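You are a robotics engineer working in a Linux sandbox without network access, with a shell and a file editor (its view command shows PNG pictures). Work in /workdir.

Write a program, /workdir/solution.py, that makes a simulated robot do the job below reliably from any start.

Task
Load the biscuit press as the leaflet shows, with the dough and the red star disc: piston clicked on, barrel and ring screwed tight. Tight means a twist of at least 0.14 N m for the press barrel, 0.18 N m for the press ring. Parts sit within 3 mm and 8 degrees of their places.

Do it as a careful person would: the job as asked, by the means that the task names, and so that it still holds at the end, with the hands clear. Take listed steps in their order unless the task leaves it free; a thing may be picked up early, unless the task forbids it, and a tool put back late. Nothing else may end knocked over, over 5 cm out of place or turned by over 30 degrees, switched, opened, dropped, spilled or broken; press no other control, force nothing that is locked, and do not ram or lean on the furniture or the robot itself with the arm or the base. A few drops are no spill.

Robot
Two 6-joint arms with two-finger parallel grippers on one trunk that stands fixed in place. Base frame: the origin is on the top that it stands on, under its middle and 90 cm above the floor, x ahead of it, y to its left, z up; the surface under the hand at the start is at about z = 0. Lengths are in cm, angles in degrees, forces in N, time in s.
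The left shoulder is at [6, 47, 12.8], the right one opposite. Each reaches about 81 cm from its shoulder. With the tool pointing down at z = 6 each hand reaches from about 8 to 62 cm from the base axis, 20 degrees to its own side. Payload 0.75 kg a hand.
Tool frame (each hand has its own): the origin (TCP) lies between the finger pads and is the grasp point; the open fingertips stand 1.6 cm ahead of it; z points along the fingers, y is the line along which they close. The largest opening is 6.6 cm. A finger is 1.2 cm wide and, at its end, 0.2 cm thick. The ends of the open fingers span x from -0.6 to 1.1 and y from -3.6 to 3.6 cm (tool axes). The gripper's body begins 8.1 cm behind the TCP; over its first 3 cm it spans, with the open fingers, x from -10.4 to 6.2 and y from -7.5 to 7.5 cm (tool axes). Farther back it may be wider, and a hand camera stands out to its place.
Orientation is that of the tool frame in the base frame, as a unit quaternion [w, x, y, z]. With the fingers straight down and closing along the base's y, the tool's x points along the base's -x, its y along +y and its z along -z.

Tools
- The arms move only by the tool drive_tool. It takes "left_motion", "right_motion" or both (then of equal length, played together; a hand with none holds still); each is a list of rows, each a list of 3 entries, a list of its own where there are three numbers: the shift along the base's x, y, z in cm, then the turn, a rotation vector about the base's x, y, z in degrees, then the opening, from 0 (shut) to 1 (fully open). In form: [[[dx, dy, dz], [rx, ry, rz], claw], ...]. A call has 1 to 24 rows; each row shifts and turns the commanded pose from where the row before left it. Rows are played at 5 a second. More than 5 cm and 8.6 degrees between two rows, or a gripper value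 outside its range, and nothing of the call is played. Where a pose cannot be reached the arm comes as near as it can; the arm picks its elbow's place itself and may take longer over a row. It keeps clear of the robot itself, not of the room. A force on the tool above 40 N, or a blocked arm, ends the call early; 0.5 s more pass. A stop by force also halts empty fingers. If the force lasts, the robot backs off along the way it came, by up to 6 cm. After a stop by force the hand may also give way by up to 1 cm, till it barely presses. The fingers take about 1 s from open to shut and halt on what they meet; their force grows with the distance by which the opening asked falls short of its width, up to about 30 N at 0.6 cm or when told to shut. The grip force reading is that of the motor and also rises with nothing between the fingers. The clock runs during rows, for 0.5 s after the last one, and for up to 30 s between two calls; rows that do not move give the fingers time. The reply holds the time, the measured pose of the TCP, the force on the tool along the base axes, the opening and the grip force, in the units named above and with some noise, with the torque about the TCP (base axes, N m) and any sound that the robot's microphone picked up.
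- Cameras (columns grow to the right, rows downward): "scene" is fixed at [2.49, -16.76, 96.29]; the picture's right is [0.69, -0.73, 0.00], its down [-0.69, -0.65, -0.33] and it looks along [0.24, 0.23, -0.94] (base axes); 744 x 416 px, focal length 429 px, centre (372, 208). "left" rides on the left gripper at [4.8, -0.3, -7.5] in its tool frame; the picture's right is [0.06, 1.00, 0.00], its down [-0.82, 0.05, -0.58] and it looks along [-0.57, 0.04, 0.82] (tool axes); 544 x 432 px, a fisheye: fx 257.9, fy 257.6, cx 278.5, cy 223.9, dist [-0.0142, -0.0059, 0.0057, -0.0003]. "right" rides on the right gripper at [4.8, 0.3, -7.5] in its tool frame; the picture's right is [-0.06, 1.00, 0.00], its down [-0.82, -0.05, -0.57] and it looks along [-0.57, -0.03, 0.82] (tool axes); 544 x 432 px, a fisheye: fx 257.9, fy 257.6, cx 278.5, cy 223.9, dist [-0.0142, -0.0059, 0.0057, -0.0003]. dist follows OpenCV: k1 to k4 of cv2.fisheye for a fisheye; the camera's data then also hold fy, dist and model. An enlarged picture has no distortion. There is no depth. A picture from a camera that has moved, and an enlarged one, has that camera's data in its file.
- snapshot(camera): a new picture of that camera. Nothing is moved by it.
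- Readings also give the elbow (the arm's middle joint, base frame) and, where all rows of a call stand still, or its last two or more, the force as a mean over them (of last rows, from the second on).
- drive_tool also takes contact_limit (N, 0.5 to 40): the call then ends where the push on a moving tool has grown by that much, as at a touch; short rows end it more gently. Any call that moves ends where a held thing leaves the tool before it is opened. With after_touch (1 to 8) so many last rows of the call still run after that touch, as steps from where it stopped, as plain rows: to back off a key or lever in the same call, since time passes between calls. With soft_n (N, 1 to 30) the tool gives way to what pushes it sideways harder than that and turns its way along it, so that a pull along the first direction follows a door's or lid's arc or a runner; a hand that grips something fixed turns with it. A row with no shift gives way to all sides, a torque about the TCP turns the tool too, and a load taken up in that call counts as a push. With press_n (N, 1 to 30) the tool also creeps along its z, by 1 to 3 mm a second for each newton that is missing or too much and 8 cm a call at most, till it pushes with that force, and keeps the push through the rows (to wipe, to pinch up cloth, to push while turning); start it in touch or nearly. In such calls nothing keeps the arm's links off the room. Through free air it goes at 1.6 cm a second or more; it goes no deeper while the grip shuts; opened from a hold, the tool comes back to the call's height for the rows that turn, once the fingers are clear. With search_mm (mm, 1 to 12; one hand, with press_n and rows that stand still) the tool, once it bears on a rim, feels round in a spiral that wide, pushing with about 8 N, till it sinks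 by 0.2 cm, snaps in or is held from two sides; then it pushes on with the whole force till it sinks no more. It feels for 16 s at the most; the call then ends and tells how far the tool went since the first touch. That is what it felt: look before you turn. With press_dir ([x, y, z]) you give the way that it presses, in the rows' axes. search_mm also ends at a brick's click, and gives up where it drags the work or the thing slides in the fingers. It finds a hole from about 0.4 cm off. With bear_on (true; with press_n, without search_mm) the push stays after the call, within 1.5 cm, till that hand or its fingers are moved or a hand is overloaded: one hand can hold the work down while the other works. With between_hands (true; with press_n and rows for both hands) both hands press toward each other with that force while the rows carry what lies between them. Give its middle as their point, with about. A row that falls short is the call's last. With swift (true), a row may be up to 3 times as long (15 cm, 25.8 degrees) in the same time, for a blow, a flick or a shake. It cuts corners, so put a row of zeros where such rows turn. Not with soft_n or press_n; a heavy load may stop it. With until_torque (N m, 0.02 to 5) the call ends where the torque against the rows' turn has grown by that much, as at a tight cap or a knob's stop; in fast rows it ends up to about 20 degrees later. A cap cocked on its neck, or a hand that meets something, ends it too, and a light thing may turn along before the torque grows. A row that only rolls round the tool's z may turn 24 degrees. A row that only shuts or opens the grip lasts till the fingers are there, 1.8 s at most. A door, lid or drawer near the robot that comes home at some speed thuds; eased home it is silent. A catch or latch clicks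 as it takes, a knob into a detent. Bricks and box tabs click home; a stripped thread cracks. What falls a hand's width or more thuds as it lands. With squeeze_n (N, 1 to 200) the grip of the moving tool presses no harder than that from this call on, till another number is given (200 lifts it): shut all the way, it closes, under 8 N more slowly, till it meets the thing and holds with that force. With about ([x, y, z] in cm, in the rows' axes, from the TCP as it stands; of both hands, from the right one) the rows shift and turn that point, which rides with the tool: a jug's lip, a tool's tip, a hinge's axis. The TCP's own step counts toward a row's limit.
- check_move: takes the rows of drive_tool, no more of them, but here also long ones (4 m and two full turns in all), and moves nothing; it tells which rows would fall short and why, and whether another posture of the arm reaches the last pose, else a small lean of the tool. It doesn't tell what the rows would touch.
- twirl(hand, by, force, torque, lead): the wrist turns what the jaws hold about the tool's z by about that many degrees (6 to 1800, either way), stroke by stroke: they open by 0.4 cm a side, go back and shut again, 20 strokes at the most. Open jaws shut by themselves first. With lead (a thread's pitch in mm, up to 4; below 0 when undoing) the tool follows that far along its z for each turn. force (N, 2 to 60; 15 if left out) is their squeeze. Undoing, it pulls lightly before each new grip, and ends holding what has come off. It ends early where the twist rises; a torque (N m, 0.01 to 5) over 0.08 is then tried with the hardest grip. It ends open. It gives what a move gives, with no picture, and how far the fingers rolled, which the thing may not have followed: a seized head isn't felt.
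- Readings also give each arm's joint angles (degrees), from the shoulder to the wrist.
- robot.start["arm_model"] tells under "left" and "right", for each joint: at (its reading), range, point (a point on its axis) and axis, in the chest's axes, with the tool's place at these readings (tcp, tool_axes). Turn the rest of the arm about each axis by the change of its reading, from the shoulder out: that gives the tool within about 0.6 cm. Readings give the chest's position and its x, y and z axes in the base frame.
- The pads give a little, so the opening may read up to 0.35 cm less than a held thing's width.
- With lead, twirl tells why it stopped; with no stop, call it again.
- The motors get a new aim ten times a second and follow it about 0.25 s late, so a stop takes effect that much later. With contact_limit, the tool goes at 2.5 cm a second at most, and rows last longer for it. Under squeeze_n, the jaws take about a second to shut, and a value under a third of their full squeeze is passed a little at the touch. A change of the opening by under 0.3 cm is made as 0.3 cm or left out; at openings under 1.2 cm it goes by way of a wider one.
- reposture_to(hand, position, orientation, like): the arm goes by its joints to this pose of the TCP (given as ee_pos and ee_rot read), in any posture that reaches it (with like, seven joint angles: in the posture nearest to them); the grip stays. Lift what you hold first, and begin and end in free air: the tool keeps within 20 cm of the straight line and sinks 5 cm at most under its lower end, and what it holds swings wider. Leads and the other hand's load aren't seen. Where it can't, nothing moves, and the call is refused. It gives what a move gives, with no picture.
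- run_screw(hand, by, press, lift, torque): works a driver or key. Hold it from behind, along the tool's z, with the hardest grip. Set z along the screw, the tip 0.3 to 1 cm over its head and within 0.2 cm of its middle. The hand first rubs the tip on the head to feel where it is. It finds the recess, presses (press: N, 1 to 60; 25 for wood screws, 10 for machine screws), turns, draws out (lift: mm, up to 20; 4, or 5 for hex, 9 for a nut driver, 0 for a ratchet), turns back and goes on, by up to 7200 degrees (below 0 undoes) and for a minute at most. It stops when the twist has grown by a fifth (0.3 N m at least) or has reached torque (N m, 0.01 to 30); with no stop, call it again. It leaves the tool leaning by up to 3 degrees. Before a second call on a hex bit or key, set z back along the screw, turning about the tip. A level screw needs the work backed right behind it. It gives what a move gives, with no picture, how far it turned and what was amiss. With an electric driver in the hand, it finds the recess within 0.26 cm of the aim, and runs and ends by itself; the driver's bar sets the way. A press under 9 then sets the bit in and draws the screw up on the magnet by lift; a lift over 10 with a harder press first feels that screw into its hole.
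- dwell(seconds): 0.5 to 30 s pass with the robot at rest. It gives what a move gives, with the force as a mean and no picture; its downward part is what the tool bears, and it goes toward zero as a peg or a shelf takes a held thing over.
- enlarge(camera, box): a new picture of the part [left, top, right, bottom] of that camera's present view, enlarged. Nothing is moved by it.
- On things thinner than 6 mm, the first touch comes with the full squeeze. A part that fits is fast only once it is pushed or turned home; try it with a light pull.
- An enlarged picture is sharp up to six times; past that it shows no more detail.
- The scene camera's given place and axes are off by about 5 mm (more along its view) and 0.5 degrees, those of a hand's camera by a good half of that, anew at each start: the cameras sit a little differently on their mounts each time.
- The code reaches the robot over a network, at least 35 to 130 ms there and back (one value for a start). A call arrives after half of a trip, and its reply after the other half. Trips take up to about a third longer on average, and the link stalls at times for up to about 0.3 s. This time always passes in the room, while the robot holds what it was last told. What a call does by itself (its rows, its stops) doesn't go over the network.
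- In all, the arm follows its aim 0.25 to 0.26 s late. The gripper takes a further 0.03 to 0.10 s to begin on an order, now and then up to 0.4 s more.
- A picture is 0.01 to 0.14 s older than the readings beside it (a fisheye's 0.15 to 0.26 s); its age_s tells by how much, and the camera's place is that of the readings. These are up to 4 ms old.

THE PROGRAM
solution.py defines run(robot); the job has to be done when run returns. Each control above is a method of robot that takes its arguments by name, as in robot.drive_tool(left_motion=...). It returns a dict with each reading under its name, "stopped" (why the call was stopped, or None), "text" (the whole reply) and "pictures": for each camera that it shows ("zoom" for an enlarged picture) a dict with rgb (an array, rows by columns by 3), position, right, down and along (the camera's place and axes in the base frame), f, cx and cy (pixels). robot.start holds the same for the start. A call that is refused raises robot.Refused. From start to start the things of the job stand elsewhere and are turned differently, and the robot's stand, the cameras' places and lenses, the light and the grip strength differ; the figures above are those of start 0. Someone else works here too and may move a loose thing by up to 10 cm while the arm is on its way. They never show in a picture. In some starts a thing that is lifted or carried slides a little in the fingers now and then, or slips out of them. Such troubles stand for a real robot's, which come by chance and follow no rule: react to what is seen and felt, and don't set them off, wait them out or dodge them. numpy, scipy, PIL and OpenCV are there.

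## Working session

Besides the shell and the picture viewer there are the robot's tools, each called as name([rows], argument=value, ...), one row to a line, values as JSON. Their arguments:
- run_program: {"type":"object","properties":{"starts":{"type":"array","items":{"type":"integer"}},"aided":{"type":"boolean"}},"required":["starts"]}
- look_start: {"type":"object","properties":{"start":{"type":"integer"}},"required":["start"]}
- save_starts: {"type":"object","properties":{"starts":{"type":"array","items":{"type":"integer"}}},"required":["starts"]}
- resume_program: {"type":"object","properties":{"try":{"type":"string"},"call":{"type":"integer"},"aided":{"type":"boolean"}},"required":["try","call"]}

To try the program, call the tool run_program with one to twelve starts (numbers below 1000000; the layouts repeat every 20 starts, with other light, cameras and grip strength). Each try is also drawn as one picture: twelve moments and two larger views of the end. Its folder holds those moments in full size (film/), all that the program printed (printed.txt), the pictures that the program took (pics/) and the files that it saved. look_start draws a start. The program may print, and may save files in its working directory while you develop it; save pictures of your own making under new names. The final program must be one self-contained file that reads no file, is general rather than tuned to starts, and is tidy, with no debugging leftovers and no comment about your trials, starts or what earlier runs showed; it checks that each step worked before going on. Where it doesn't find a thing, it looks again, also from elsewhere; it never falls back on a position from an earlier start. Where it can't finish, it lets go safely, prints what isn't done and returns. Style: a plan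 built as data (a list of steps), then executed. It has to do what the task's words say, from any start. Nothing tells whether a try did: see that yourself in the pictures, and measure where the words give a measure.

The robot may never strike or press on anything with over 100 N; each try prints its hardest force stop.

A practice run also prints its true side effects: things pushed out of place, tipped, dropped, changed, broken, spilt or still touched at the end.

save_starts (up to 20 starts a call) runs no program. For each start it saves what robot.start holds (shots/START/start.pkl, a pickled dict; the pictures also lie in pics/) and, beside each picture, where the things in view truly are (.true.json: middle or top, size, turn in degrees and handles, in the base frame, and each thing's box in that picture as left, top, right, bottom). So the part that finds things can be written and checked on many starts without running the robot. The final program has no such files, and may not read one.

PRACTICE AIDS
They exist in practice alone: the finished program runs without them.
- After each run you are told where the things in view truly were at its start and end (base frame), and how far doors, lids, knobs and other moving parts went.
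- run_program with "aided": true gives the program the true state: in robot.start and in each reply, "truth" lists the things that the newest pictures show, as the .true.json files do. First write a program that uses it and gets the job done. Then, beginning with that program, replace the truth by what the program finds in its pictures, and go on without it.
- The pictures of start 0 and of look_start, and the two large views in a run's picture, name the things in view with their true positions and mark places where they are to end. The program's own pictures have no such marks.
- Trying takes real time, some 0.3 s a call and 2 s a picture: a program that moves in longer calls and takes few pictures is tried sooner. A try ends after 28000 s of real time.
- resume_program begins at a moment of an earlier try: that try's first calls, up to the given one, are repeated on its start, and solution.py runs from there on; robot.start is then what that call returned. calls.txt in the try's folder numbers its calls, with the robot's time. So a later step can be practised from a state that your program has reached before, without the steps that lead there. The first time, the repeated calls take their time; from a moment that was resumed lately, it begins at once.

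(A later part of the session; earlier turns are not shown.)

run_program(starts=[20,21,22,23,24,25,26,27,28,29], aided=true)

```text
start 20: the program ran to its end; ended at 14 s after 14 calls; force stops 0; side effects: none; picture: runs/016_start20/film.png
truly, at the start (base frame, cm): biscuit press head middle [22.4, -5.9, 4.4], turned -99.0 degrees; dough roll middle [32.5, -17.3, 4.3], turned -34.0 degrees; star disc middle [26.0, -18.2, 1.9], turned -90.0 degrees; press piston middle [24.5, 14.5, 1.3], turned 100.0 degrees; press barrel middle [36.1, 19.9, 6.4], turned -89.0 degrees; press ring middle [27.5, 23.1, 1.3], turned -107.0 degrees; bar disc middle [36.0, -27.8, 1.9], turned -90.0 degrees; press disc tray middle [31.0, -23.0, 0.7], turned -90.0 degrees; flower disc middle [26.0, -27.8, 1.9], turned -90.0 degrees; press parts tray middle [31.1, 19.8, 0.6], turned -89.0 degrees; biscuit press leaflet middle [59.2, 11.5, 13.3], turned -88.0 degrees; chopping board middle [65.0, -37.0, 0.7], turned 90.0 degrees
truly, at the end (base frame, cm): biscuit press head middle [22.4, -5.9, 4.4], turned -99.0 degrees; dough roll middle [32.5, -17.3, 4.3], turned -34.0 degrees; star disc middle [26.0, -18.2, 1.9], turned -90.0 degrees; press piston middle [24.5, 14.5, 1.3], turned 100.0 degrees; press barrel middle [36.1, 19.9, 6.4], turned -89.0 degrees; press ring middle [27.5, 23.1, 1.3], turned -107.0 degrees; flower disc middle [26.0, -27.8, 1.9], turned -90.0 degrees; bar disc middle [36.0, -27.8, 1.9], turned -90.0 degrees; press disc tray middle [31.0, -23.0, 0.7], turned -90.0 degrees; press parts tray middle [31.1, 19.8, 0.6], turned -89.0 degrees; biscuit press leaflet middle [59.2, 11.5, 13.3], turned -88.0 degrees
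   [1] fingers p [33.56 10.63 25.9 ] tilt [-0.43  0.91] match 0.89 seen 0.95
   [2] fingers p [ 35.29 -22.3   23.55] tilt [-0.55 -0.29] match 0.95 seen 0.95
GRIP [25.9, 23.1]

start 21: the program ran to its end; ended at 14 s after 14 calls; force stops 0; side effects: none; picture: runs/016_start21/film.png
truly, at the start (base frame, cm): biscuit press head middle [13.9, -2.2, 4.4], turned -75.0 degrees; dough roll middle [22.3, -18.2, 4.3], turned 18.0 degrees; star disc middle [16.0, -18.2, 1.9], turned -90.0 degrees; press piston middle [20.2, 16.2, 1.3], turned 17.0 degrees; press barrel middle [28.1, 21.6, 6.4], turned -102.0 degrees; press ring middle [17.7, 25.0, 1.3], turned -170.0 degrees; bar disc middle [26.0, -27.8, 1.9], turned -90.0 degrees; press disc tray middle [21.0, -23.0, 0.7], turned -90.0 degrees; flower disc middle [16.0, -27.8, 1.9], turned -90.0 degrees; biscuit press leaflet middle [50.1, 8.5, 13.3], turned -92.0 degrees; press parts tray middle [23.2, 22.6, 0.6], turned -102.0 degrees; chopping board middle [55.0, -37.0, 0.7], turned 90.0 degrees
truly, at the end (base frame, cm): biscuit press head middle [13.9, -2.2, 4.4], turned -75.0 degrees; dough roll middle [22.3, -18.2, 4.3], turned 18.0 degrees; star disc middle [16.0, -18.2, 1.9], turned -90.0 degrees; press piston middle [20.2, 16.2, 1.3], turned 17.0 degrees; press barrel middle [28.1, 21.6, 6.4], turned -102.0 degrees; press ring middle [17.7, 25.0, 1.3], turned -170.0 degrees; bar disc middle [26.0, -27.8, 1.9], turned -90.0 degrees; press parts tray middle [23.2, 22.6, 0.6], turned -102.0 degrees; press disc tray middle [21.0, -23.0, 0.7], turned -90.0 degrees; flower disc middle [16.0, -27.8, 1.9], turned -90.0 degrees; biscuit press leaflet middle [50.1, 8.5, 13.3],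 turned -92.0 degrees; chopping board middle [55.0, -37.0, 0.7], turned 90.0 degrees
   [1] fingers p [26.84 10.12 28.76] tilt [-0.46  0.74] match 0.93 seen 0.94
   [2] fingers p [ 30.7  -16.74  23.74] tilt [-0.52 -0.5 ] match 0.87 seen 0.92
GRIP [26.0, 25.6]

start 22: the program ran to its end; ended at 14 s after 14 calls; force stops 0; side effects: none; picture: runs/016_start22/film.png
truly, at the start (base frame, cm): biscuit press head middle [18.0, -5.0, 4.4], turned 51.0 degrees; dough roll middle [24.3, -25.7, 4.3], turned -4.0 degrees; star disc middle [16.0, -23.2, 1.9], turned -90.0 degrees; press piston middle [20.2, 11.9, 1.3], turned 11.0 degrees; press barrel middle [27.3, 17.2, 6.4], turned -70.0 degrees; press ring middle [16.4, 18.1, 1.3], turned -70.0 degrees; biscuit press leaflet middle [50.3, 5.8, 13.3], turned -80.0 degrees; bar disc middle [26.0, -32.8, 1.9], turned -90.0 degrees; press disc tray middle [21.0, -28.0, 0.7], turned -90.0 degrees; press parts tray middle [22.6, 15.5, 0.6], turned -70.0 degrees; flower disc middle [16.0, -32.8, 1.9], turned -90.0 degrees; chopping board middle [55.0, -42.0, 0.7], turned 90.0 degrees
truly, at the end (base frame, cm): biscuit press head middle [18.0, -5.0, 4.4], turned 51.0 degrees; dough roll middle [24.3, -25.7, 4.3], turned -4.0 degrees; star disc middle [16.0, -23.2, 1.9], turned -90.0 degrees; press piston middle [20.2, 11.9, 1.3], turned 11.0 degrees; press barrel middle [27.3, 17.2, 6.4], turned -70.0 degrees; press ring middle [16.4, 18.1, 1.3], turned -70.0 degrees; bar disc middle [26.0, -32.8, 1.9], turned -90.0 degrees; press parts tray middle [22.6, 15.5, 0.6], turned -70.0 degrees; press disc tray middle [21.0, -28.0, 0.7], turned -90.0 degrees; flower disc middle [16.0, -32.8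, 1.9], turned -90.0 degrees; biscuit press leaflet middle [50.3, 5.8, 13.3], turned -80.0 degrees; chopping board middle [55.0, -42.0, 0.7], turned 90.0 degrees
   [1] fingers p [34.23  6.5  22.96] tilt [-0.52  1.08] match 0.61 seen 0.95
   [2] fingers p [ 30.24 -17.28  23.07] tilt [-0.58 -0.69] match 0.97 seen 0.95
GRIP [24.6, 24.3]

start 23: the program ran to its end; ended at 13 s after 14 calls; force stops 0; side effects: none; picture: runs/016_start23/film.png
truly, at the start (base frame, cm): biscuit press head middle [18.4, 0.6, 4.4], turned 19.0 degrees; dough roll middle [29.5, -13.9, 4.3], turned -43.0 degrees; star disc middle [21.0, -13.2, 1.9], turned -90.0 degrees; press piston middle [25.0, 18.0, 1.3], turned 3.0 degrees; press barrel middle [30.8, 24.8, 6.4], turned -82.0 degrees; press ring middle [18.7, 29.4, 1.3], turned -65.0 degrees; bar disc middle [31.0, -22.8, 1.9], turned -90.0 degrees; press parts tray middle [25.9, 24.1, 0.6], turned -82.0 degrees; press disc tray middle [26.0, -18.0, 0.7], turned -90.0 degrees; flower disc middle [21.0, -22.8, 1.9], turned -90.0 degrees; biscuit press leaflet middle [60.3, 11.1, 13.3], turned -89.0 degrees; chopping board middle [60.0, -32.0, 0.7], turned 90.0 degrees
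truly, at the end (base frame, cm): biscuit press head middle [18.4, 0.6, 4.4], turned 19.0 degrees; dough roll middle [29.5, -13.9, 4.3], turned -43.0 degrees; star disc middle [21.0, -13.2, 1.9], turned -90.0 degrees; press piston middle [25.0, 18.0, 1.3], turned 3.0 degrees; press barrel middle [30.8, 24.8, 6.4], turned -82.0 degrees; press ring middle [18.7, 29.4, 1.3], turned -65.0 degrees; bar disc middle [31.0, -22.8, 1.9], turned -90.0 degrees; flower disc middle [21.0, -22.8, 1.9], turned -90.0 degrees; press parts tray middle [25.9, 24.1, 0.6], turned -82.0 degrees; press disc tray middle [26.0, -18.0, 0.7], turned -90.0 degrees; biscuit press leaflet middle [60.3, 11.1, 13.3], turned -89.0 degrees; chopping board middle [60.0, -32.0, 0.7], turned 90.0 degrees
   [1] fingers p [34.81 22.72 23.63] tilt [-0.45  0.64] match 0.97 seen 0.93
   [2] fingers p [ 33.56 -10.81  23.89] tilt [-0.57 -0.63] match 0.92 seen 0.92
GRIP [25.6, 26.0]

start 24: the program ran to its end; ended at 13 s after 14 calls; force stops 0; side effects: none; picture: runs/016_start24/film.png
truly, at the start (base frame, cm): biscuit press head middle [22.7, -3.4, 4.4], turned -21.0 degrees; dough roll middle [23.9, -17.6, 4.3], turned 177.0 degrees; star disc middle [16.0, -18.2, 1.9], turned -90.0 degrees; press piston middle [12.6, 16.3, 1.3], turned -125.0 degrees; press barrel middle [25.6, 19.2, 6.4], turned -99.0 degrees; press ring middle [18.8, 26.4, 1.3], turned 0.0 degrees; biscuit press leaflet middle [45.1, 11.1, 13.3], turned -93.0 degrees; press parts tray middle [20.7, 20.0, 0.6], turned -99.0 degrees; bar disc middle [26.0, -27.8, 1.9], turned -90.0 degrees; press disc tray middle [21.0, -23.0, 0.7], turned -90.0 degrees; flower disc middle [16.0, -27.8, 1.9], turned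 -90.0 degrees; chopping board middle [55.0, -37.0, 0.7], turned 90.0 degrees
truly, at the end (base frame, cm): biscuit press head middle [22.7, -3.4, 4.4], turned -21.0 degrees; dough roll middle [23.9, -17.6, 4.3], turned 177.0 degrees; star disc middle [16.0, -18.2, 1.9], turned -90.0 degrees; press piston middle [12.6, 16.3, 1.3], turned -125.0 degrees; press barrel middle [25.6, 19.2, 6.4], turned -99.0 degrees; press ring middle [18.8, 26.4, 1.3], turned 0.0 degrees; bar disc middle [26.0, -27.8, 1.9], turned -90.0 degrees; biscuit press leaflet middle [45.1, 11.1, 13.3], turned -93.0 degrees; press disc tray middle [21.0, -23.0, 0.7], turned -90.0 degrees; press parts tray middle [20.7, 20.0, 0.6], turned -99.0 degrees; flower disc middle [16.0, -27.8, 1.9], turned -90.0 degrees; chopping board middle [55.0, -37.0, 0.7], turned 90.0 degrees
   [1] fingers p [32.43 13.07 24.  ] tilt [-0.38  0.71] match 0.92 seen 0.90
   [2] fingers p [ 32.57 -12.98  26.62] tilt [-0.55 -0.69] match 0.92 seen 0.95
GRIP [25.0, 25.3]

start 25: the program ran to its end; ended at 14 s after 14 calls; force stops 0; side effects: none; picture: runs/016_start25/film.png
truly, at the start (base frame, cm): biscuit press head middle [18.0, 0.9, 4.4], turned 111.0 degrees; dough roll middle [27.9, -14.6, 4.3], turned -112.0 degrees; star disc middle [21.0, -13.2, 1.9], turned -90.0 degrees; press piston middle [20.4, 18.3, 1.3], turned -34.0 degrees; press barrel middle [31.8, 26.2, 6.4], turned -86.0 degrees; press ring middle [21.5, 30.0, 1.3], turned -86.0 degrees; press parts tray middle [26.8, 25.9, 0.6], turned -86.0 degrees; bar disc middle [31.0, -22.8, 1.9], turned -90.0 degrees; press disc tray middle [26.0, -18.0, 0.7], turned -90.0 degrees; biscuit press leaflet middle [57.3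, 11.7, 13.3], turned -91.0 degrees; flower disc middle [21.0, -22.8, 1.9], turned -90.0 degrees; chopping board middle [60.0, -32.0, 0.7], turned 90.0 degrees
truly, at the end (base frame, cm): biscuit press head middle [18.0, 0.9, 4.4], turned 111.0 degrees; dough roll middle [27.9, -14.6, 4.3], turned -112.0 degrees; star disc middle [21.0, -13.2, 1.9], turned -90.0 degrees; press piston middle [20.4, 18.3, 1.3], turned -34.0 degrees; press barrel middle [31.8, 26.2, 6.4], turned -86.0 degrees; press ring middle [21.5, 30.0, 1.3], turned -86.0 degrees; bar disc middle [31.0, -22.8, 1.9], turned -90.0 degrees; press parts tray middle [26.8, 25.9, 0.6], turned -86.0 degrees; flower disc middle [21.0, -22.8, 1.9], turned -90.0 degrees; press disc tray middle [26.0, -18.0, 0.7], turned -90.0 degrees; biscuit press leaflet middle [57.3, 11.7, 13.3], turned -91.0 degrees; chopping board middle [60.0, -32.0, 0.7], turned 90.0 degrees
   [1] fingers p [34.12 23.96 23.55] tilt [-0.47  0.45] match 0.97 seen 0.95
   [2] fingers p [35.05 -5.08 23.19] tilt [-0.59 -0.92] match 0.95 seen 0.98
GRIP [20.3, 22.3]

start 26: the program ran to its end; ended at 13 s after 14 calls; force stops 0; side effects: none; picture: runs/016_start26/film.png
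truly, at the start (base frame, cm): biscuit press head middle [19.7, -4.3, 4.4], turned 17.0 degrees; dough roll middle [31.4, -27.6, 4.3], turned -89.0 degrees; star disc middle [21.1, -22.1, 1.9], turned -103.0 degrees; press piston middle [20.6, 12.3, 1.3], turned -17.0 degrees; press barrel middle [31.0, 14.0, 6.4], turned -90.0 degrees; press ring middle [22.0, 20.3, 1.3], turned 143.0 degrees; biscuit press leaflet middle [53.7, 8.6, 13.3], turned -91.0 degrees; press parts tray middle [26.0, 14.0, 0.6], turned -90.0 degrees; press disc tray middle [24.9, -27.8, 0.7], turned -103.0 degrees; bar disc middle [28.7, -33.6, 1.9], turned -103.0 degrees; flower disc middle [19.0, -31.4, 1.9], turned -103.0 degrees
truly, at the end (base frame, cm): biscuit press head middle [19.7, -4.3, 4.4], turned 17.0 degrees; dough roll middle [31.4, -27.6, 4.3], turned -89.0 degrees; star disc middle [21.1, -22.1, 1.9], turned -103.0 degrees; press piston middle [20.6, 12.3, 1.3], turned -17.0 degrees; press barrel middle [31.0, 14.0, 6.4], turned -90.0 degrees; press ring middle [22.0, 20.3, 1.3], turned 143.0 degrees; bar disc middle [28.7, -33.6, 1.9], turned -103.0 degrees; press disc tray middle [24.9, -27.8, 0.7], turned -103.0 degrees; flower disc middle [19.0, -31.4, 1.9], turned -103.0 degrees; press parts tray middle [26.0, 14.0, 0.6], turned -90.0 degrees; biscuit press leaflet middle [53.7, 8.6, 13.3], turned -91.0 degrees; chopping board middle [60.0, -42.0, 0.7], turned 90.0 degrees
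   [1] fingers p [33.76  9.75 23.24] tilt [-0.36  0.79] match 0.95 seen 0.97
   [2] fingers p [ 29.14 -19.72  29.18] tilt [-0.37 -0.37] match 0.89 seen 0.95
GRIP [23.9, 26.2]

start 27: the program ran to its end; ended at 13 s after 14 calls; force stops 0; side effects: none; picture: runs/016_start27/film.png
truly, at the start (base frame, cm): biscuit press head middle [23.2, 2.7, 4.4], turned 46.0 degrees; dough roll middle [27.9, -13.0, 4.3], turned 121.0 degrees; star disc middle [21.1, -12.9, 1.9], turned -97.0 degrees; press piston middle [25.9, 19.5, 1.3], turned -10.0 degrees; press barrel middle [32.5, 25.7, 6.4], turned -87.0 degrees; press ring middle [22.3, 29.7, 1.3], turned -87.0 degrees; press parts tray middle [27.5, 25.5, 0.6], turned -87.0 degrees; press disc tray middle [25.5, -18.2, 0.7], turned -97.0 degrees; bar disc middle [29.9, -23.6, 1.9], turned -97.0 degrees; biscuit press leaflet middle [51.9, 14.6, 13.3], turned -85.0 degrees; flower disc middle [20.0, -22.4, 1.9], turned -97.0 degrees; chopping board middle [60.0, -32.0, 0.7], turned 90.0 degrees
truly, at the end (base frame, cm): biscuit press head middle [23.2, 2.7, 4.4], turned 46.0 degrees; dough roll middle [27.9, -13.0, 4.3], turned 121.0 degrees; star disc middle [21.1, -12.9, 1.9], turned -97.0 degrees; press piston middle [25.9, 19.5, 1.3], turned -10.0 degrees; press barrel middle [32.5, 25.7, 6.4], turned -87.0 degrees; press ring middle [22.3, 29.7, 1.3], turned -87.0 degrees; bar disc middle [29.9, -23.6, 1.9], turned -97.0 degrees; press parts tray middle [27.5, 25.5, 0.6], turned -87.0 degrees; flower disc middle [20.0, -22.4, 1.9], turned -97.0 degrees; press disc tray middle [25.5, -18.2, 0.7], turned -97.0 degrees; biscuit press leaflet middle [51.9, 14.6, 13.3], turned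 -85.0 degrees; chopping board middle [60.0, -32.0, 0.7], turned 90.0 degrees
   [1] fingers p [29.42 19.57 27.27] tilt [-0.3   0.61] match 0.91 seen 0.97
   [2] fingers p [35.14 -5.05 23.15] tilt [-0.62 -0.71] match 0.88 seen 0.96
GRIP [22.8, 20.7]

start 28: the program ran to its end; ended at 14 s after 14 calls; force stops 0; side effects: none; picture: runs/016_start28/film.png
truly, at the start (base frame, cm): biscuit press head middle [24.2, -9.9, 4.4], turned 41.0 degrees; dough roll middle [36.0, -23.2, 4.3], turned -90.0 degrees; star disc middle [26.0, -23.2, 1.9], turned -90.0 degrees; press piston middle [33.9, 8.2, 1.3], turned 35.0 degrees; press barrel middle [38.8, 14.8, 6.4], turned -96.0 degrees; press ring middle [29.3, 20.3, 1.3], turned -96.0 degrees; press parts tray middle [33.8, 15.3, 0.6], turned -96.0 degrees; flower disc middle [26.0, -32.8, 1.9], turned -90.0 degrees; press disc tray middle [31.0, -28.0, 0.7], turned -90.0 degrees; bar disc middle [36.0, -32.8, 1.9], turned -90.0 degrees; biscuit press leaflet middle [65.9, 4.2, 13.3], turned -99.0 degrees
truly, at the end (base frame, cm): biscuit press head middle [24.2, -9.9, 4.4], turned 41.0 degrees; dough roll middle [36.0, -23.2, 4.3], turned -90.0 degrees; star disc middle [26.0, -23.2, 1.9], turned -90.0 degrees; press piston middle [33.9, 8.2, 1.3], turned 35.0 degrees; press barrel middle [38.8, 14.8, 6.4], turned -96.0 degrees; press ring middle [29.3, 20.3, 1.3], turned -96.0 degrees; press disc tray middle [31.0, -28.0, 0.7], turned -90.0 degrees; bar disc middle [36.0, -32.8, 1.9], turned -90.0 degrees; flower disc middle [26.0, -32.8, 1.9], turned -90.0 degrees; press parts tray middle [33.8, 15.3, 0.6], turned -96.0 degrees; biscuit press leaflet middle [65.9, 4.2, 13.3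], turned -99.0 degrees
   [1] fingers p [34.82  6.04 23.45] tilt [-0.53  0.57] match 0.88 seen 0.95
   [2] fingers p [ 28.21 -21.61  32.49] tilt [-0.38 -0.51] match 0.97 seen 0.99
GRIP [22.9, 25.8]

start 29: the program ran to its end; ended at 14 s after 14 calls; force stops 0; side effects: none; picture: runs/016_start29/film.png
truly, at the start (base frame, cm): biscuit press head middle [27.3, 1.3, 4.4], turned 129.0 degrees; dough roll middle [29.7, -15.2, 4.3], turned -167.0 degrees; star disc middle [20.8, -14.2, 1.9], turned -81.0 degrees; press piston middle [21.0, 19.5, 1.3], turned -90.0 degrees; press barrel middle [31.0, 24.0, 6.4], turned -90.0 degrees; press ring middle [21.0, 28.5, 1.3], turned -90.0 degrees; biscuit press leaflet middle [51.3, 16.3, 13.3], turned -95.0 degrees; press parts tray middle [26.0, 24.0, 0.6], turned -90.0 degrees; press disc tray middle [26.5, -18.2, 0.7], turned -81.0 degrees; bar disc middle [32.3, -22.1, 1.9], turned -81.0 degrees; flower disc middle [22.4, -23.7, 1.9], turned -81.0 degrees
truly, at the end (base frame, cm): biscuit press head middle [27.3, 1.3, 4.4], turned 129.0 degrees; dough roll middle [29.7, -15.2, 4.3], turned -167.0 degrees; star disc middle [20.8, -14.2, 1.9], turned -81.0 degrees; press piston middle [21.0, 19.5, 1.3], turned -90.0 degrees; press barrel middle [31.0, 24.0, 6.4], turned -90.0 degrees; press ring middle [21.0, 28.5, 1.3], turned -90.0 degrees; bar disc middle [32.3, -22.1, 1.9], turned -81.0 degrees; flower disc middle [22.4, -23.7, 1.9], turned -81.0 degrees; press parts tray middle [26.0, 24.0, 0.6], turned -90.0 degrees; biscuit press leaflet middle [51.3, 16.3, 13.3], turned -95.0 degrees; press disc tray middle [26.5, -18.2, 0.7], turned -81.0 degrees; chopping board middle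 [60.0, -32.0, 0.7], turned 90.0 degrees
   [1] fingers p [35.65 21.95 23.12] tilt [-0.7   0.53] match 0.91 seen 0.96
   [2] fingers p [27.28 -8.82 27.67] tilt [-0.27 -0.79] match 0.92 seen 0.91
GRIP [22.7, 22.6]
```

```bash
cd /workdir; grep -h -e GRIP -e STOP runs/016_*/printed.txt | tr '\n' ' '
```

```text
GRIP [25.9, 23.1] GRIP [26.0, 25.6] GRIP [24.6, 24.3] GRIP [25.6, 26.0] GRIP [25.0, 25.3] GRIP [20.3, 22.3] GRIP [23.9, 26.2] GRIP [22.8, 20.7] GRIP [22.9, 25.8] GRIP [22.7, 22.6] 
```

```bash
cd /workdir && ls && cat build.sh last.sh && wc -l src/* exp/* dev/*
```

```text
__pycache__
build.sh
dev
exp
last.sh
layouts.txt
mont.py
pics
runs
shots
solution.py
src
start0
#!/bin/bash
cd /workdir; cat src/a_*.py src/b_*.py src/c_*.py "$@" > solution.py; python3 -m py_compile solution.py
#!/bin/bash
cd /workdir; n=$(ls runs | sort | tail -1 | cut -d_ -f1); for d in runs/${n}_*; do echo "== $d"; cut -c1-${1:-220} $d/printed.txt; done
      204 src/a_geometry.py
      130 src/b_vision.py
      219 src/c_arm.py
      121 exp/cell0.py
       26 exp/e1.py
       17 exp/e2.py
       26 exp/e3.py
       17 exp/e4.py
       35 exp/e5.py
       31 exp/e6.py
       13 exp/e7.py
       39 dev/basic.py
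       16 dev/cal1.py
   101467 dev/cal2.pkl
       27 dev/cal2.py
       27 dev/cal3.py
       28 dev/cal4.py
       50 dev/fing.py
      110 dev/fit0.py
       20 dev/fr.py
       12 dev/fr2.py
       17 dev/gr.py
        9 dev/kin.py
       27 dev/lead.py
       16 dev/plot.py
       20 dev/prof.py
       20 dev/st.py
        7 dev/util.py
   102751 total
```

```bash
cd /workdir && cat src/a_geometry.py src/b_vision.py
```

```text
from collections import namedtuple

import cv2
import numpy as np
from scipy.ndimage import gaussian_filter1d, maximum_filter
from scipy.spatial.transform import Rotation

# Lengths are in cm, angles in degrees, forces in N and twists in N m.

UP = np.array([0.0, 0.0, 1.0])
TOOL_DOWN = np.diag([-1.0, 1.0, -1.0])


class Trouble(Exception):
    """A step did not come out as it should."""


# ---------------------------------------------------------------- geometry

def unit(v):
    return v / np.maximum(np.linalg.norm(v, axis=-1, keepdims=True), 1e-12)


def length(v):
    return float(np.linalg.norm(v))


def turn(vector):
    return Rotation.from_rotvec(vector, degrees=True).as_matrix()


def turn_vector(matrix):
    return Rotation.from_matrix(matrix).as_rotvec(degrees=True)


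def swing(a, b):
    """The shortest turn that takes direction a to direction b, as a vector."""
    normal = np.cross(a, b)
    return unit(normal) * np.degrees(np.arctan2(length(normal), a @ b))


def wrap(angle):
    return (angle + 180.0) % 360.0 - 180.0


class Pose:
    """A position p and a rotation matrix R."""

    def __init__(self, p, R=None):
        self.p = np.array(p, float)
        self.R = np.eye(3) if R is None else R

    @property
    def axis(self):
        return self.R[:, 2]

    def __mul__(self, other):
        return Pose(self.p + self.R @ other.p, self.R @ other.R)

    def inverse(self):
        return Pose(-self.R.T @ self.p, self.R.T)

    def outward(self, points):
        return self.p + points @ self.R.T

    def inward(self, points):
        return (points - self.p) @ self.R

    def at(self, height):
        return self.p + height * self.axis

    def shifted(self, shift):
        return Pose(self.p + shift, self.R)

    def turned(self, vector, pivot):
        R = turn(vector)
        return Pose(pivot + R @ (self.p - pivot), R @ self.R)

    def twist_to(self, other):
        return np.r_[other.p - self.p, turn_vector(other.R @ self.R.T)]


def tilt_of(pose):
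    return length(swing(pose.axis, UP))


def hand_rotation(yaw, lean=0.0):
    """Fingers down, turned by yaw; lean tips the hand's body towards its camera's side."""
    return turn(yaw * UP) @ TOOL_DOWN @ turn([0.0, -lean, 0.0])


# ------------------------------------------------------------------ shapes

class Round:
    """A turned part, with z along its axis from its foot.

    solids: (inner radius, outer radius, z from, z to); rings: sharp edges (radius, z);
    walls: cylinders (radius, z from, z to) whose silhouettes show.
    """

    def __init__(self, solids, rings, walls):
        self.solids, self.rings, self.walls = solids, rings, walls
        self.height = max(s[3] for s in solids)
        self.radius = max(s[1] for s in solids)
        self.middle = float(np.mean([z for _, z in rings]))

    def under(self, other, z):
        """This part with another one set on it at height z."""
        return Round(self.solids + [(a, b, lo + z, hi + z) for a, b, lo, hi in other.solids],
                     self.rings + [(r, h + z) for r, h in other.rings],
                     self.walls + [(r, lo + z, hi + z) for r, lo, hi in other.walls])

    def outline(self, eye, spacing):
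        """Points on the edges that may show from eye, and the edges' directions there."""
        distance, bearing = np.hypot(eye[0], eye[1]), np.arctan2(eye[1], eye[0])
        points, tangents = [], []
        for r, z in self.rings:
            n = int(np.clip(2 * np.pi * r / spacing, 10, 140))
            a = bearing + (np.arange(n) + 0.5) * 2 * np.pi / n
            points.append(np.c_[r * np.cos(a), r * np.sin(a), np.full(n, z)])
            tangents.append(np.c_[-np.sin(a), np.cos(a), np.zeros(n)])
        for r, lo, hi in self.walls:
            if distance > 1.05 * r:
                n = int(np.clip((hi - lo) * distance / length(eye - lo * UP) / spacing, 1, 60))
                z = lo + (np.arange(n) + 0.5) * (hi - lo) / n
                for a in bearing + np.array([1, -1]) * np.arccos(r / distance):
                    points.append(np.c_[np.full(n, r * np.cos(a)), np.full(n, r * np.sin(a)), z])
                    tangents.append(np.tile(UP, (n, 1)))
        points, tangents = np.vstack(points), np.vstack(tangents)
        shown = ~self.hides(points, eye)
        return points[shown], tangents[shown]

    def hides(self, points, eye, margin=-0.012):
        """Which points the part hides from eye (all in the part's frame)."""
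        d = eye - points
        dz = np.where(np.abs(d[:, 2]) < 1e-6, 1e-6, d[:, 2])
        a = (d[:, :2] ** 2).sum(1) + 1e-12
        b = (points[:, :2] * d[:, :2]).sum(1)
        c = (points[:, :2] ** 2).sum(1)
        hidden = np.zeros(len(points), bool)
        for inner, outer, z0, z1 in self.solids:
            t0, t1 = (z0 - margin - points[:, 2]) / dz, (z1 + margin - points[:, 2]) / dz
            lo, hi = np.maximum(np.minimum(t0, t1), 0), np.minimum(np.maximum(t0, t1), 1)
            nearest, first, last = (a * t * t + 2 * b * t + c for t in (np.clip(-b / a, lo, hi), lo, hi))
            through = np.maximum(first, last) > ((inner - margin) ** 2 if inner else -1)
            hidden |= (lo < hi) & (nearest < (outer + margin) ** 2) & through
        return hidden


class Fingers:
    """The two wedge-shaped fingers at an opening, in the tool frame."""

    TIP, NEAR, FAR, THICK = 1.59, 0.83, -0.17, 0.16
    NEAR_SLOPE, FAR_SLOPE, OUTER_SLOPE, INNER_SLOPE = 0.19, 0.36, 0.46, 0.10
    middle = TIP

    def __init__(self, opening):
        self.half = opening / 2 - 0.01

    def outline(self, eye, spacing):
        points, tangents = [], []
        for side in (1, -1):
            edges = [((self.NEAR, self.half + self.THICK), (self.NEAR_SLOPE, self.OUTER_SLOPE, -1), 3.0),
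                     ((self.FAR, self.half), (-self.FAR_SLOPE, self.INNER_SLOPE, -1), 3.0),
                     ((self.FAR, self.half), (1, 0, 0), self.NEAR - self.FAR - 0.1)]
            for corner, way, span in edges:
                mirror = np.array([1, side, 1])
                s = np.arange(0.1, span, spacing)[:, None]
                points.append((np.r_[corner, self.TIP] + s * np.array(way)) * mirror)
                tangents.append(np.tile(unit(np.array(way) * mirror), (len(s), 1)))
        return np.vstack(points), np.vstack(tangents)

    def hides(self, points, eye, margin=0.05):
        hidden = np.zeros(len(points), bool)
        for side in (1, -1):
            normals = np.array([[0, 0, 1], [0, 0, -1], [1, 0, self.NEAR_SLOPE], [-1, 0, self.FAR_SLOPE],
                                [0, side, self.OUTER_SLOPE], [0, -side, -self.INNER_SLOPE]])
            limits = np.array([0, self.TIP + 6.5, self.NEAR, -self.FAR, self.half + self.THICK, -self.half])
            room = limits + margin - (points - self.TIP * UP) @ normals.T
            rate = (eye - points) @ normals.T
            t = room / np.where(np.abs(rate) < 1e-9, 1e-9, rate)
            hidden |= np.where(rate < 0, t, 0).max(1).clip(0) < np.where(rate >= 0, t, 1).min(1).clip(None, 1)
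        return hidden


SHAPES = {
    "head": Round([(0, 4.3, 0, 1.4), (0, 0.9, 1.4, 3.7), (0, 2.7, 3.7, 5.9), (0, 2.6, 5.8, 6.0),
                   (0, 2.14, 5.9, 7.05), (0, 1.99, 7.0, 7.2), (0, 0.8, 7.1, 7.38), (0, 0.4, 7.3, 8.6),
                   (0, 0.3, 8.5, 8.7)],
                  [(2.7, 3.7), (2.7, 5.9), (2.6, 6.01), (2.14, 7.05), (1.985, 7.21), (0.8, 7.39),
                   (0.4, 8.6), (0.3, 8.7)],
                  [(2.695, 3.7, 5.9), (2.14, 6.1, 7.05), (0.4, 7.4, 8.6)]),
    "piston": Round([(0, 2.1, 0, 1.65), (0, 1.95, 1.6, 1.8)],
                    [(2.1, 0.01), (2.1, 1.65), (1.95, 1.8)], [(2.1, 0, 1.65)]),
    "barrel": Round([(2.2, 2.5, 0, 11.9), (2.26, 2.5, 11.8, 12)],
                    [(2.5, 0), (2.5, 2.0), (2.5, 3.4), (2.5, 12), (2.2, 11.9), (2.26, 12)], [(2.5, 0, 12)]),
    "dough": Round([(0, 2.0, 0.3, 7.5), (0, 1.7, 0, 7.8)],
                   [(2.0, 0.3), (2.0, 7.5), (1.7, 7.8)], [(2.0, 0.3, 7.5)]),
    "disc": Round([(0, 2.48, 0.6, 1.0), (0, 2.1, 0, 0.7)], [(2.48, 1.0), (2.48, 0.6)], [(2.48, 0.6, 1.0)]),
    "ring": Round([(2.55, 2.9, 0, 1.8), (1.8, 2.9, 1.4, 1.8)],
                  [(2.9, 0.02), (2.9, 1.8), (1.805, 1.8), (1.805, 1.4)], [(2.9, 0, 1.8)]),
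}


# ------------------------------------------------------------------ vision

class Camera:
    """A lens (pinhole or fisheye) at a pose."""

    def __init__(self, picture, pose=None):
        u, _, v = np.linalg.svd(np.column_stack([picture["right"], picture["down"], picture["along"]]))
        self.pose = pose or Pose(picture["position"], u @ v)
        self.f = np.array([picture["f"], picture.get("fy", picture["f"])])
        self.centre = np.array([picture["cx"], picture["cy"]]) - 0.5
        self.dist = picture["dist"] if picture.get("model") == "fisheye" else None
        self.rgb = picture["rgb"]
        self.size = np.array(self.rgb.shape[1::-1])
        self.tones = np.sqrt(self.rgb * np.float32(255))

    def pixels(self, points):
        q = self.pose.inward(points)
        if self.dist is None:
            return q[..., :2] / np.maximum(q[..., 2:], 1e-3) * self.f + self.centre
        r = np.maximum(np.hypot(q[..., 0], q[..., 1]), 1e-9)
        angle = np.arctan2(r, q[..., 2])
        bent = angle * np.polyval(np.r_[self.dist[::-1], 1.0], angle ** 2)
        return q[..., :2] * (bent / r)[..., None] * self.f + self.centre

    def inside(self, pixels, border=3):
        ok = ((pixels > border) & (pixels < self.size - 1 - border)).all(-1)
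        if self.dist is not None:
            ok &= np.linalg.norm(pixels - self.centre, axis=-1) < 1.03 * self.f[0]
        return ok

    def sample(self, image, pixels):
        x, y = (np.float32(pixels[..., k]) for k in (0, 1))
        return cv2.remap(image, x, y, cv2.INTER_LINEAR, borderMode=cv2.BORDER_REPLICATE)


Fit = namedtuple("Fit", "pose match seen covariance")


def shown_edges(camera, shape, pose, blockers, gap):
    """Edge points of a shape that show in the picture, their pixels and the edge normals there."""
    eye = camera.pose.p
    spacing = gap * length(pose.at(shape.middle) - eye) / camera.f[0]
    points, tangents = shape.outline(pose.inward(eye), spacing)
    points, tangents = pose.outward(points), tangents @ pose.R.T
    shown = camera.inside(camera.pixels(points))
    for other, place in blockers:
        shown &= ~other.hides(place.inward(points), place.inward(eye), 0.04)
    pixels = camera.pixels(points[shown])
    along = unit(camera.pixels(points[shown] + 1e-3 * tangents[shown]) - pixels)
    return points[shown], pixels, along[:, ::-1] * [1, -1], float(shown.mean())


def edge_peaks(camera, pixels, normals, reach):
    """The colour steps across each edge point: their offsets in pixels and their weights."""
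    s = np.arange(-reach - 3, reach + 3.01, 0.5)
    along = normals[:, ::-1] * [-1, 1]
    profile = sum(camera.sample(camera.tones, (pixels + k * along)[:, None] + s[:, None] * normals[:, None])
                  for k in (-1.5, 0, 1.5)) / 3
    slope = 2 * np.linalg.norm(gaussian_filter1d(profile, 1.6, axis=1, order=1), axis=2)
    before, here, after = slope[:, :-2], slope[:, 1:-1], slope[:, 2:]
    strength = np.where((here > before) & (here >= after) & (np.abs(s[1:-1]) < reach), here, 0)
    offset = s[1:-1] + 0.25 * (before - after) / np.minimum(before - 2 * here + after, -1e-6)
    best = np.argsort(-strength, axis=1)[:, :6]
    strength = np.take_along_axis(strength, best, 1)
    return np.where(strength > 0, np.take_along_axis(offset, best, 1), 0), strength ** 2 / (strength ** 2 + 25)


def fit_edges(camera, shape, guess, spread, blockers=(), widths=(8, 5, 3, 1.5, 1, 1)):
    """Moves a shape from its guessed pose till its edges lie on the picture's.

    spread: how far it may be off in its three shifts and three turns.
    """
    stiffness = np.diag(np.asarray(spread, float) ** -2)
    pose, total = guess, np.zeros(6)
    for width in widths:
        points, pixels, normals, seen = shown_edges(camera, shape, pose, blockers, max(5, width))
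        if len(points) < 12:
            return Fit(guess, 0.0, 0.0, np.linalg.inv(stiffness))
        pivot = pose.at(shape.middle)
        moves = list(np.eye(3)) + [np.radians(np.cross(e, points - pivot)) for e in np.eye(3)]
        rates = np.stack([((camera.pixels(points + 1e-3 * m) - pixels) * normals).sum(1) * 1e3 for m in moves], 1)
        offsets, weights = edge_peaks(camera, pixels, normals, int(2.5 * width + 2))
        step = np.zeros(6)
        for _ in range(8):
            errors = offsets - (rates @ step)[:, None]
            votes = weights * np.exp(-0.5 * (errors / width) ** 2)
            support = votes.sum(1)
            trust = support / (support + 0.3) / (2 * width) ** 2
            information = rates.T @ (rates * trust[:, None]) + stiffness
            pull = rates.T @ (trust * (votes * errors).sum(1) / (support + 1e-9))
            step += np.linalg.solve(information, pull - stiffness @ (total + step))
        total += step
        pose = pose.turned(step[3:], pivot).shifted(step[:3])
    return Fit(pose, float(votes.max(1).mean()), seen, np.linalg.inv(information))


def likely_shifts(camera, shape, guess, blockers, reach, count):
    """Shifts across the view, within reach, at which the shape's edges meet many of the picture's."""
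    scale = length(guess.at(shape.middle) - camera.pose.p) / camera.f[0]
    coarse = max(1.0, 0.1 / scale)
    _, pixels, normals, _ = shown_edges(camera, shape, guess, blockers, 2 * coarse)
    if len(pixels) < 12:
        return [np.zeros(3)]
    small = cv2.GaussianBlur(cv2.resize(camera.tones, None, fx=1 / coarse, fy=1 / coarse,
                                        interpolation=cv2.INTER_AREA), (0, 0), 0.8)
    gy, gx = np.gradient(small, axis=(0, 1))
    tensor = np.stack([(gx * gx).sum(2), (gx * gy).sum(2), (gy * gy).sum(2)], -1)
    n = int(reach / scale / coarse) + 1
    tensor = np.pad(tensor, ((n + 1, n + 1), (n + 1, n + 1), (0, 0)))
    score = np.zeros((2 * n + 1, 2 * n + 1), np.float32)
    for (u, v), (nx, ny) in zip(np.round((pixels + 0.5) / coarse + 0.5).astype(int), normals):
        window = tensor[v:v + 2 * n + 1, u:u + 2 * n + 1]
        across = window @ np.float32([nx * nx, 2 * nx * ny, ny * ny])
        score += across ** 2 / (window[..., 0] + window[..., 2] + 16) ** 2
    score = cv2.GaussianBlur(score, (0, 0), 0.8)
    rows, columns = np.nonzero(score == maximum_filter(score, 5))
    order = np.argsort(-score[rows, columns])[:count]
    anchor = guess.at(shape.middle)
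    rates = np.stack([(camera.pixels(anchor + 1e-3 * e) - camera.pixels(anchor)) * 1e3 for e in np.eye(3)], 1)
    return [np.linalg.pinv(rates) @ (np.array([columns[k] - n, rows[k] - n]) * coarse) for k in order]


def find_shape(camera, shape, guess, reach, spread, blockers=()):
    """The best fit of a shape within reach of a guessed pose."""
    starts = [np.zeros(3)] + likely_shifts(camera, shape, guess, blockers, reach, 2)
    fits = [fit_edges(camera, shape, guess.shifted(s), spread, blockers, widths)
            for s in starts for widths in ((12, 8, 5, 3, 1.5, 1, 1), (4, 3, 2, 1, 1))]
    return max(fits, key=lambda f: f.match * min(1.0, 0.7 + f.seen))
```

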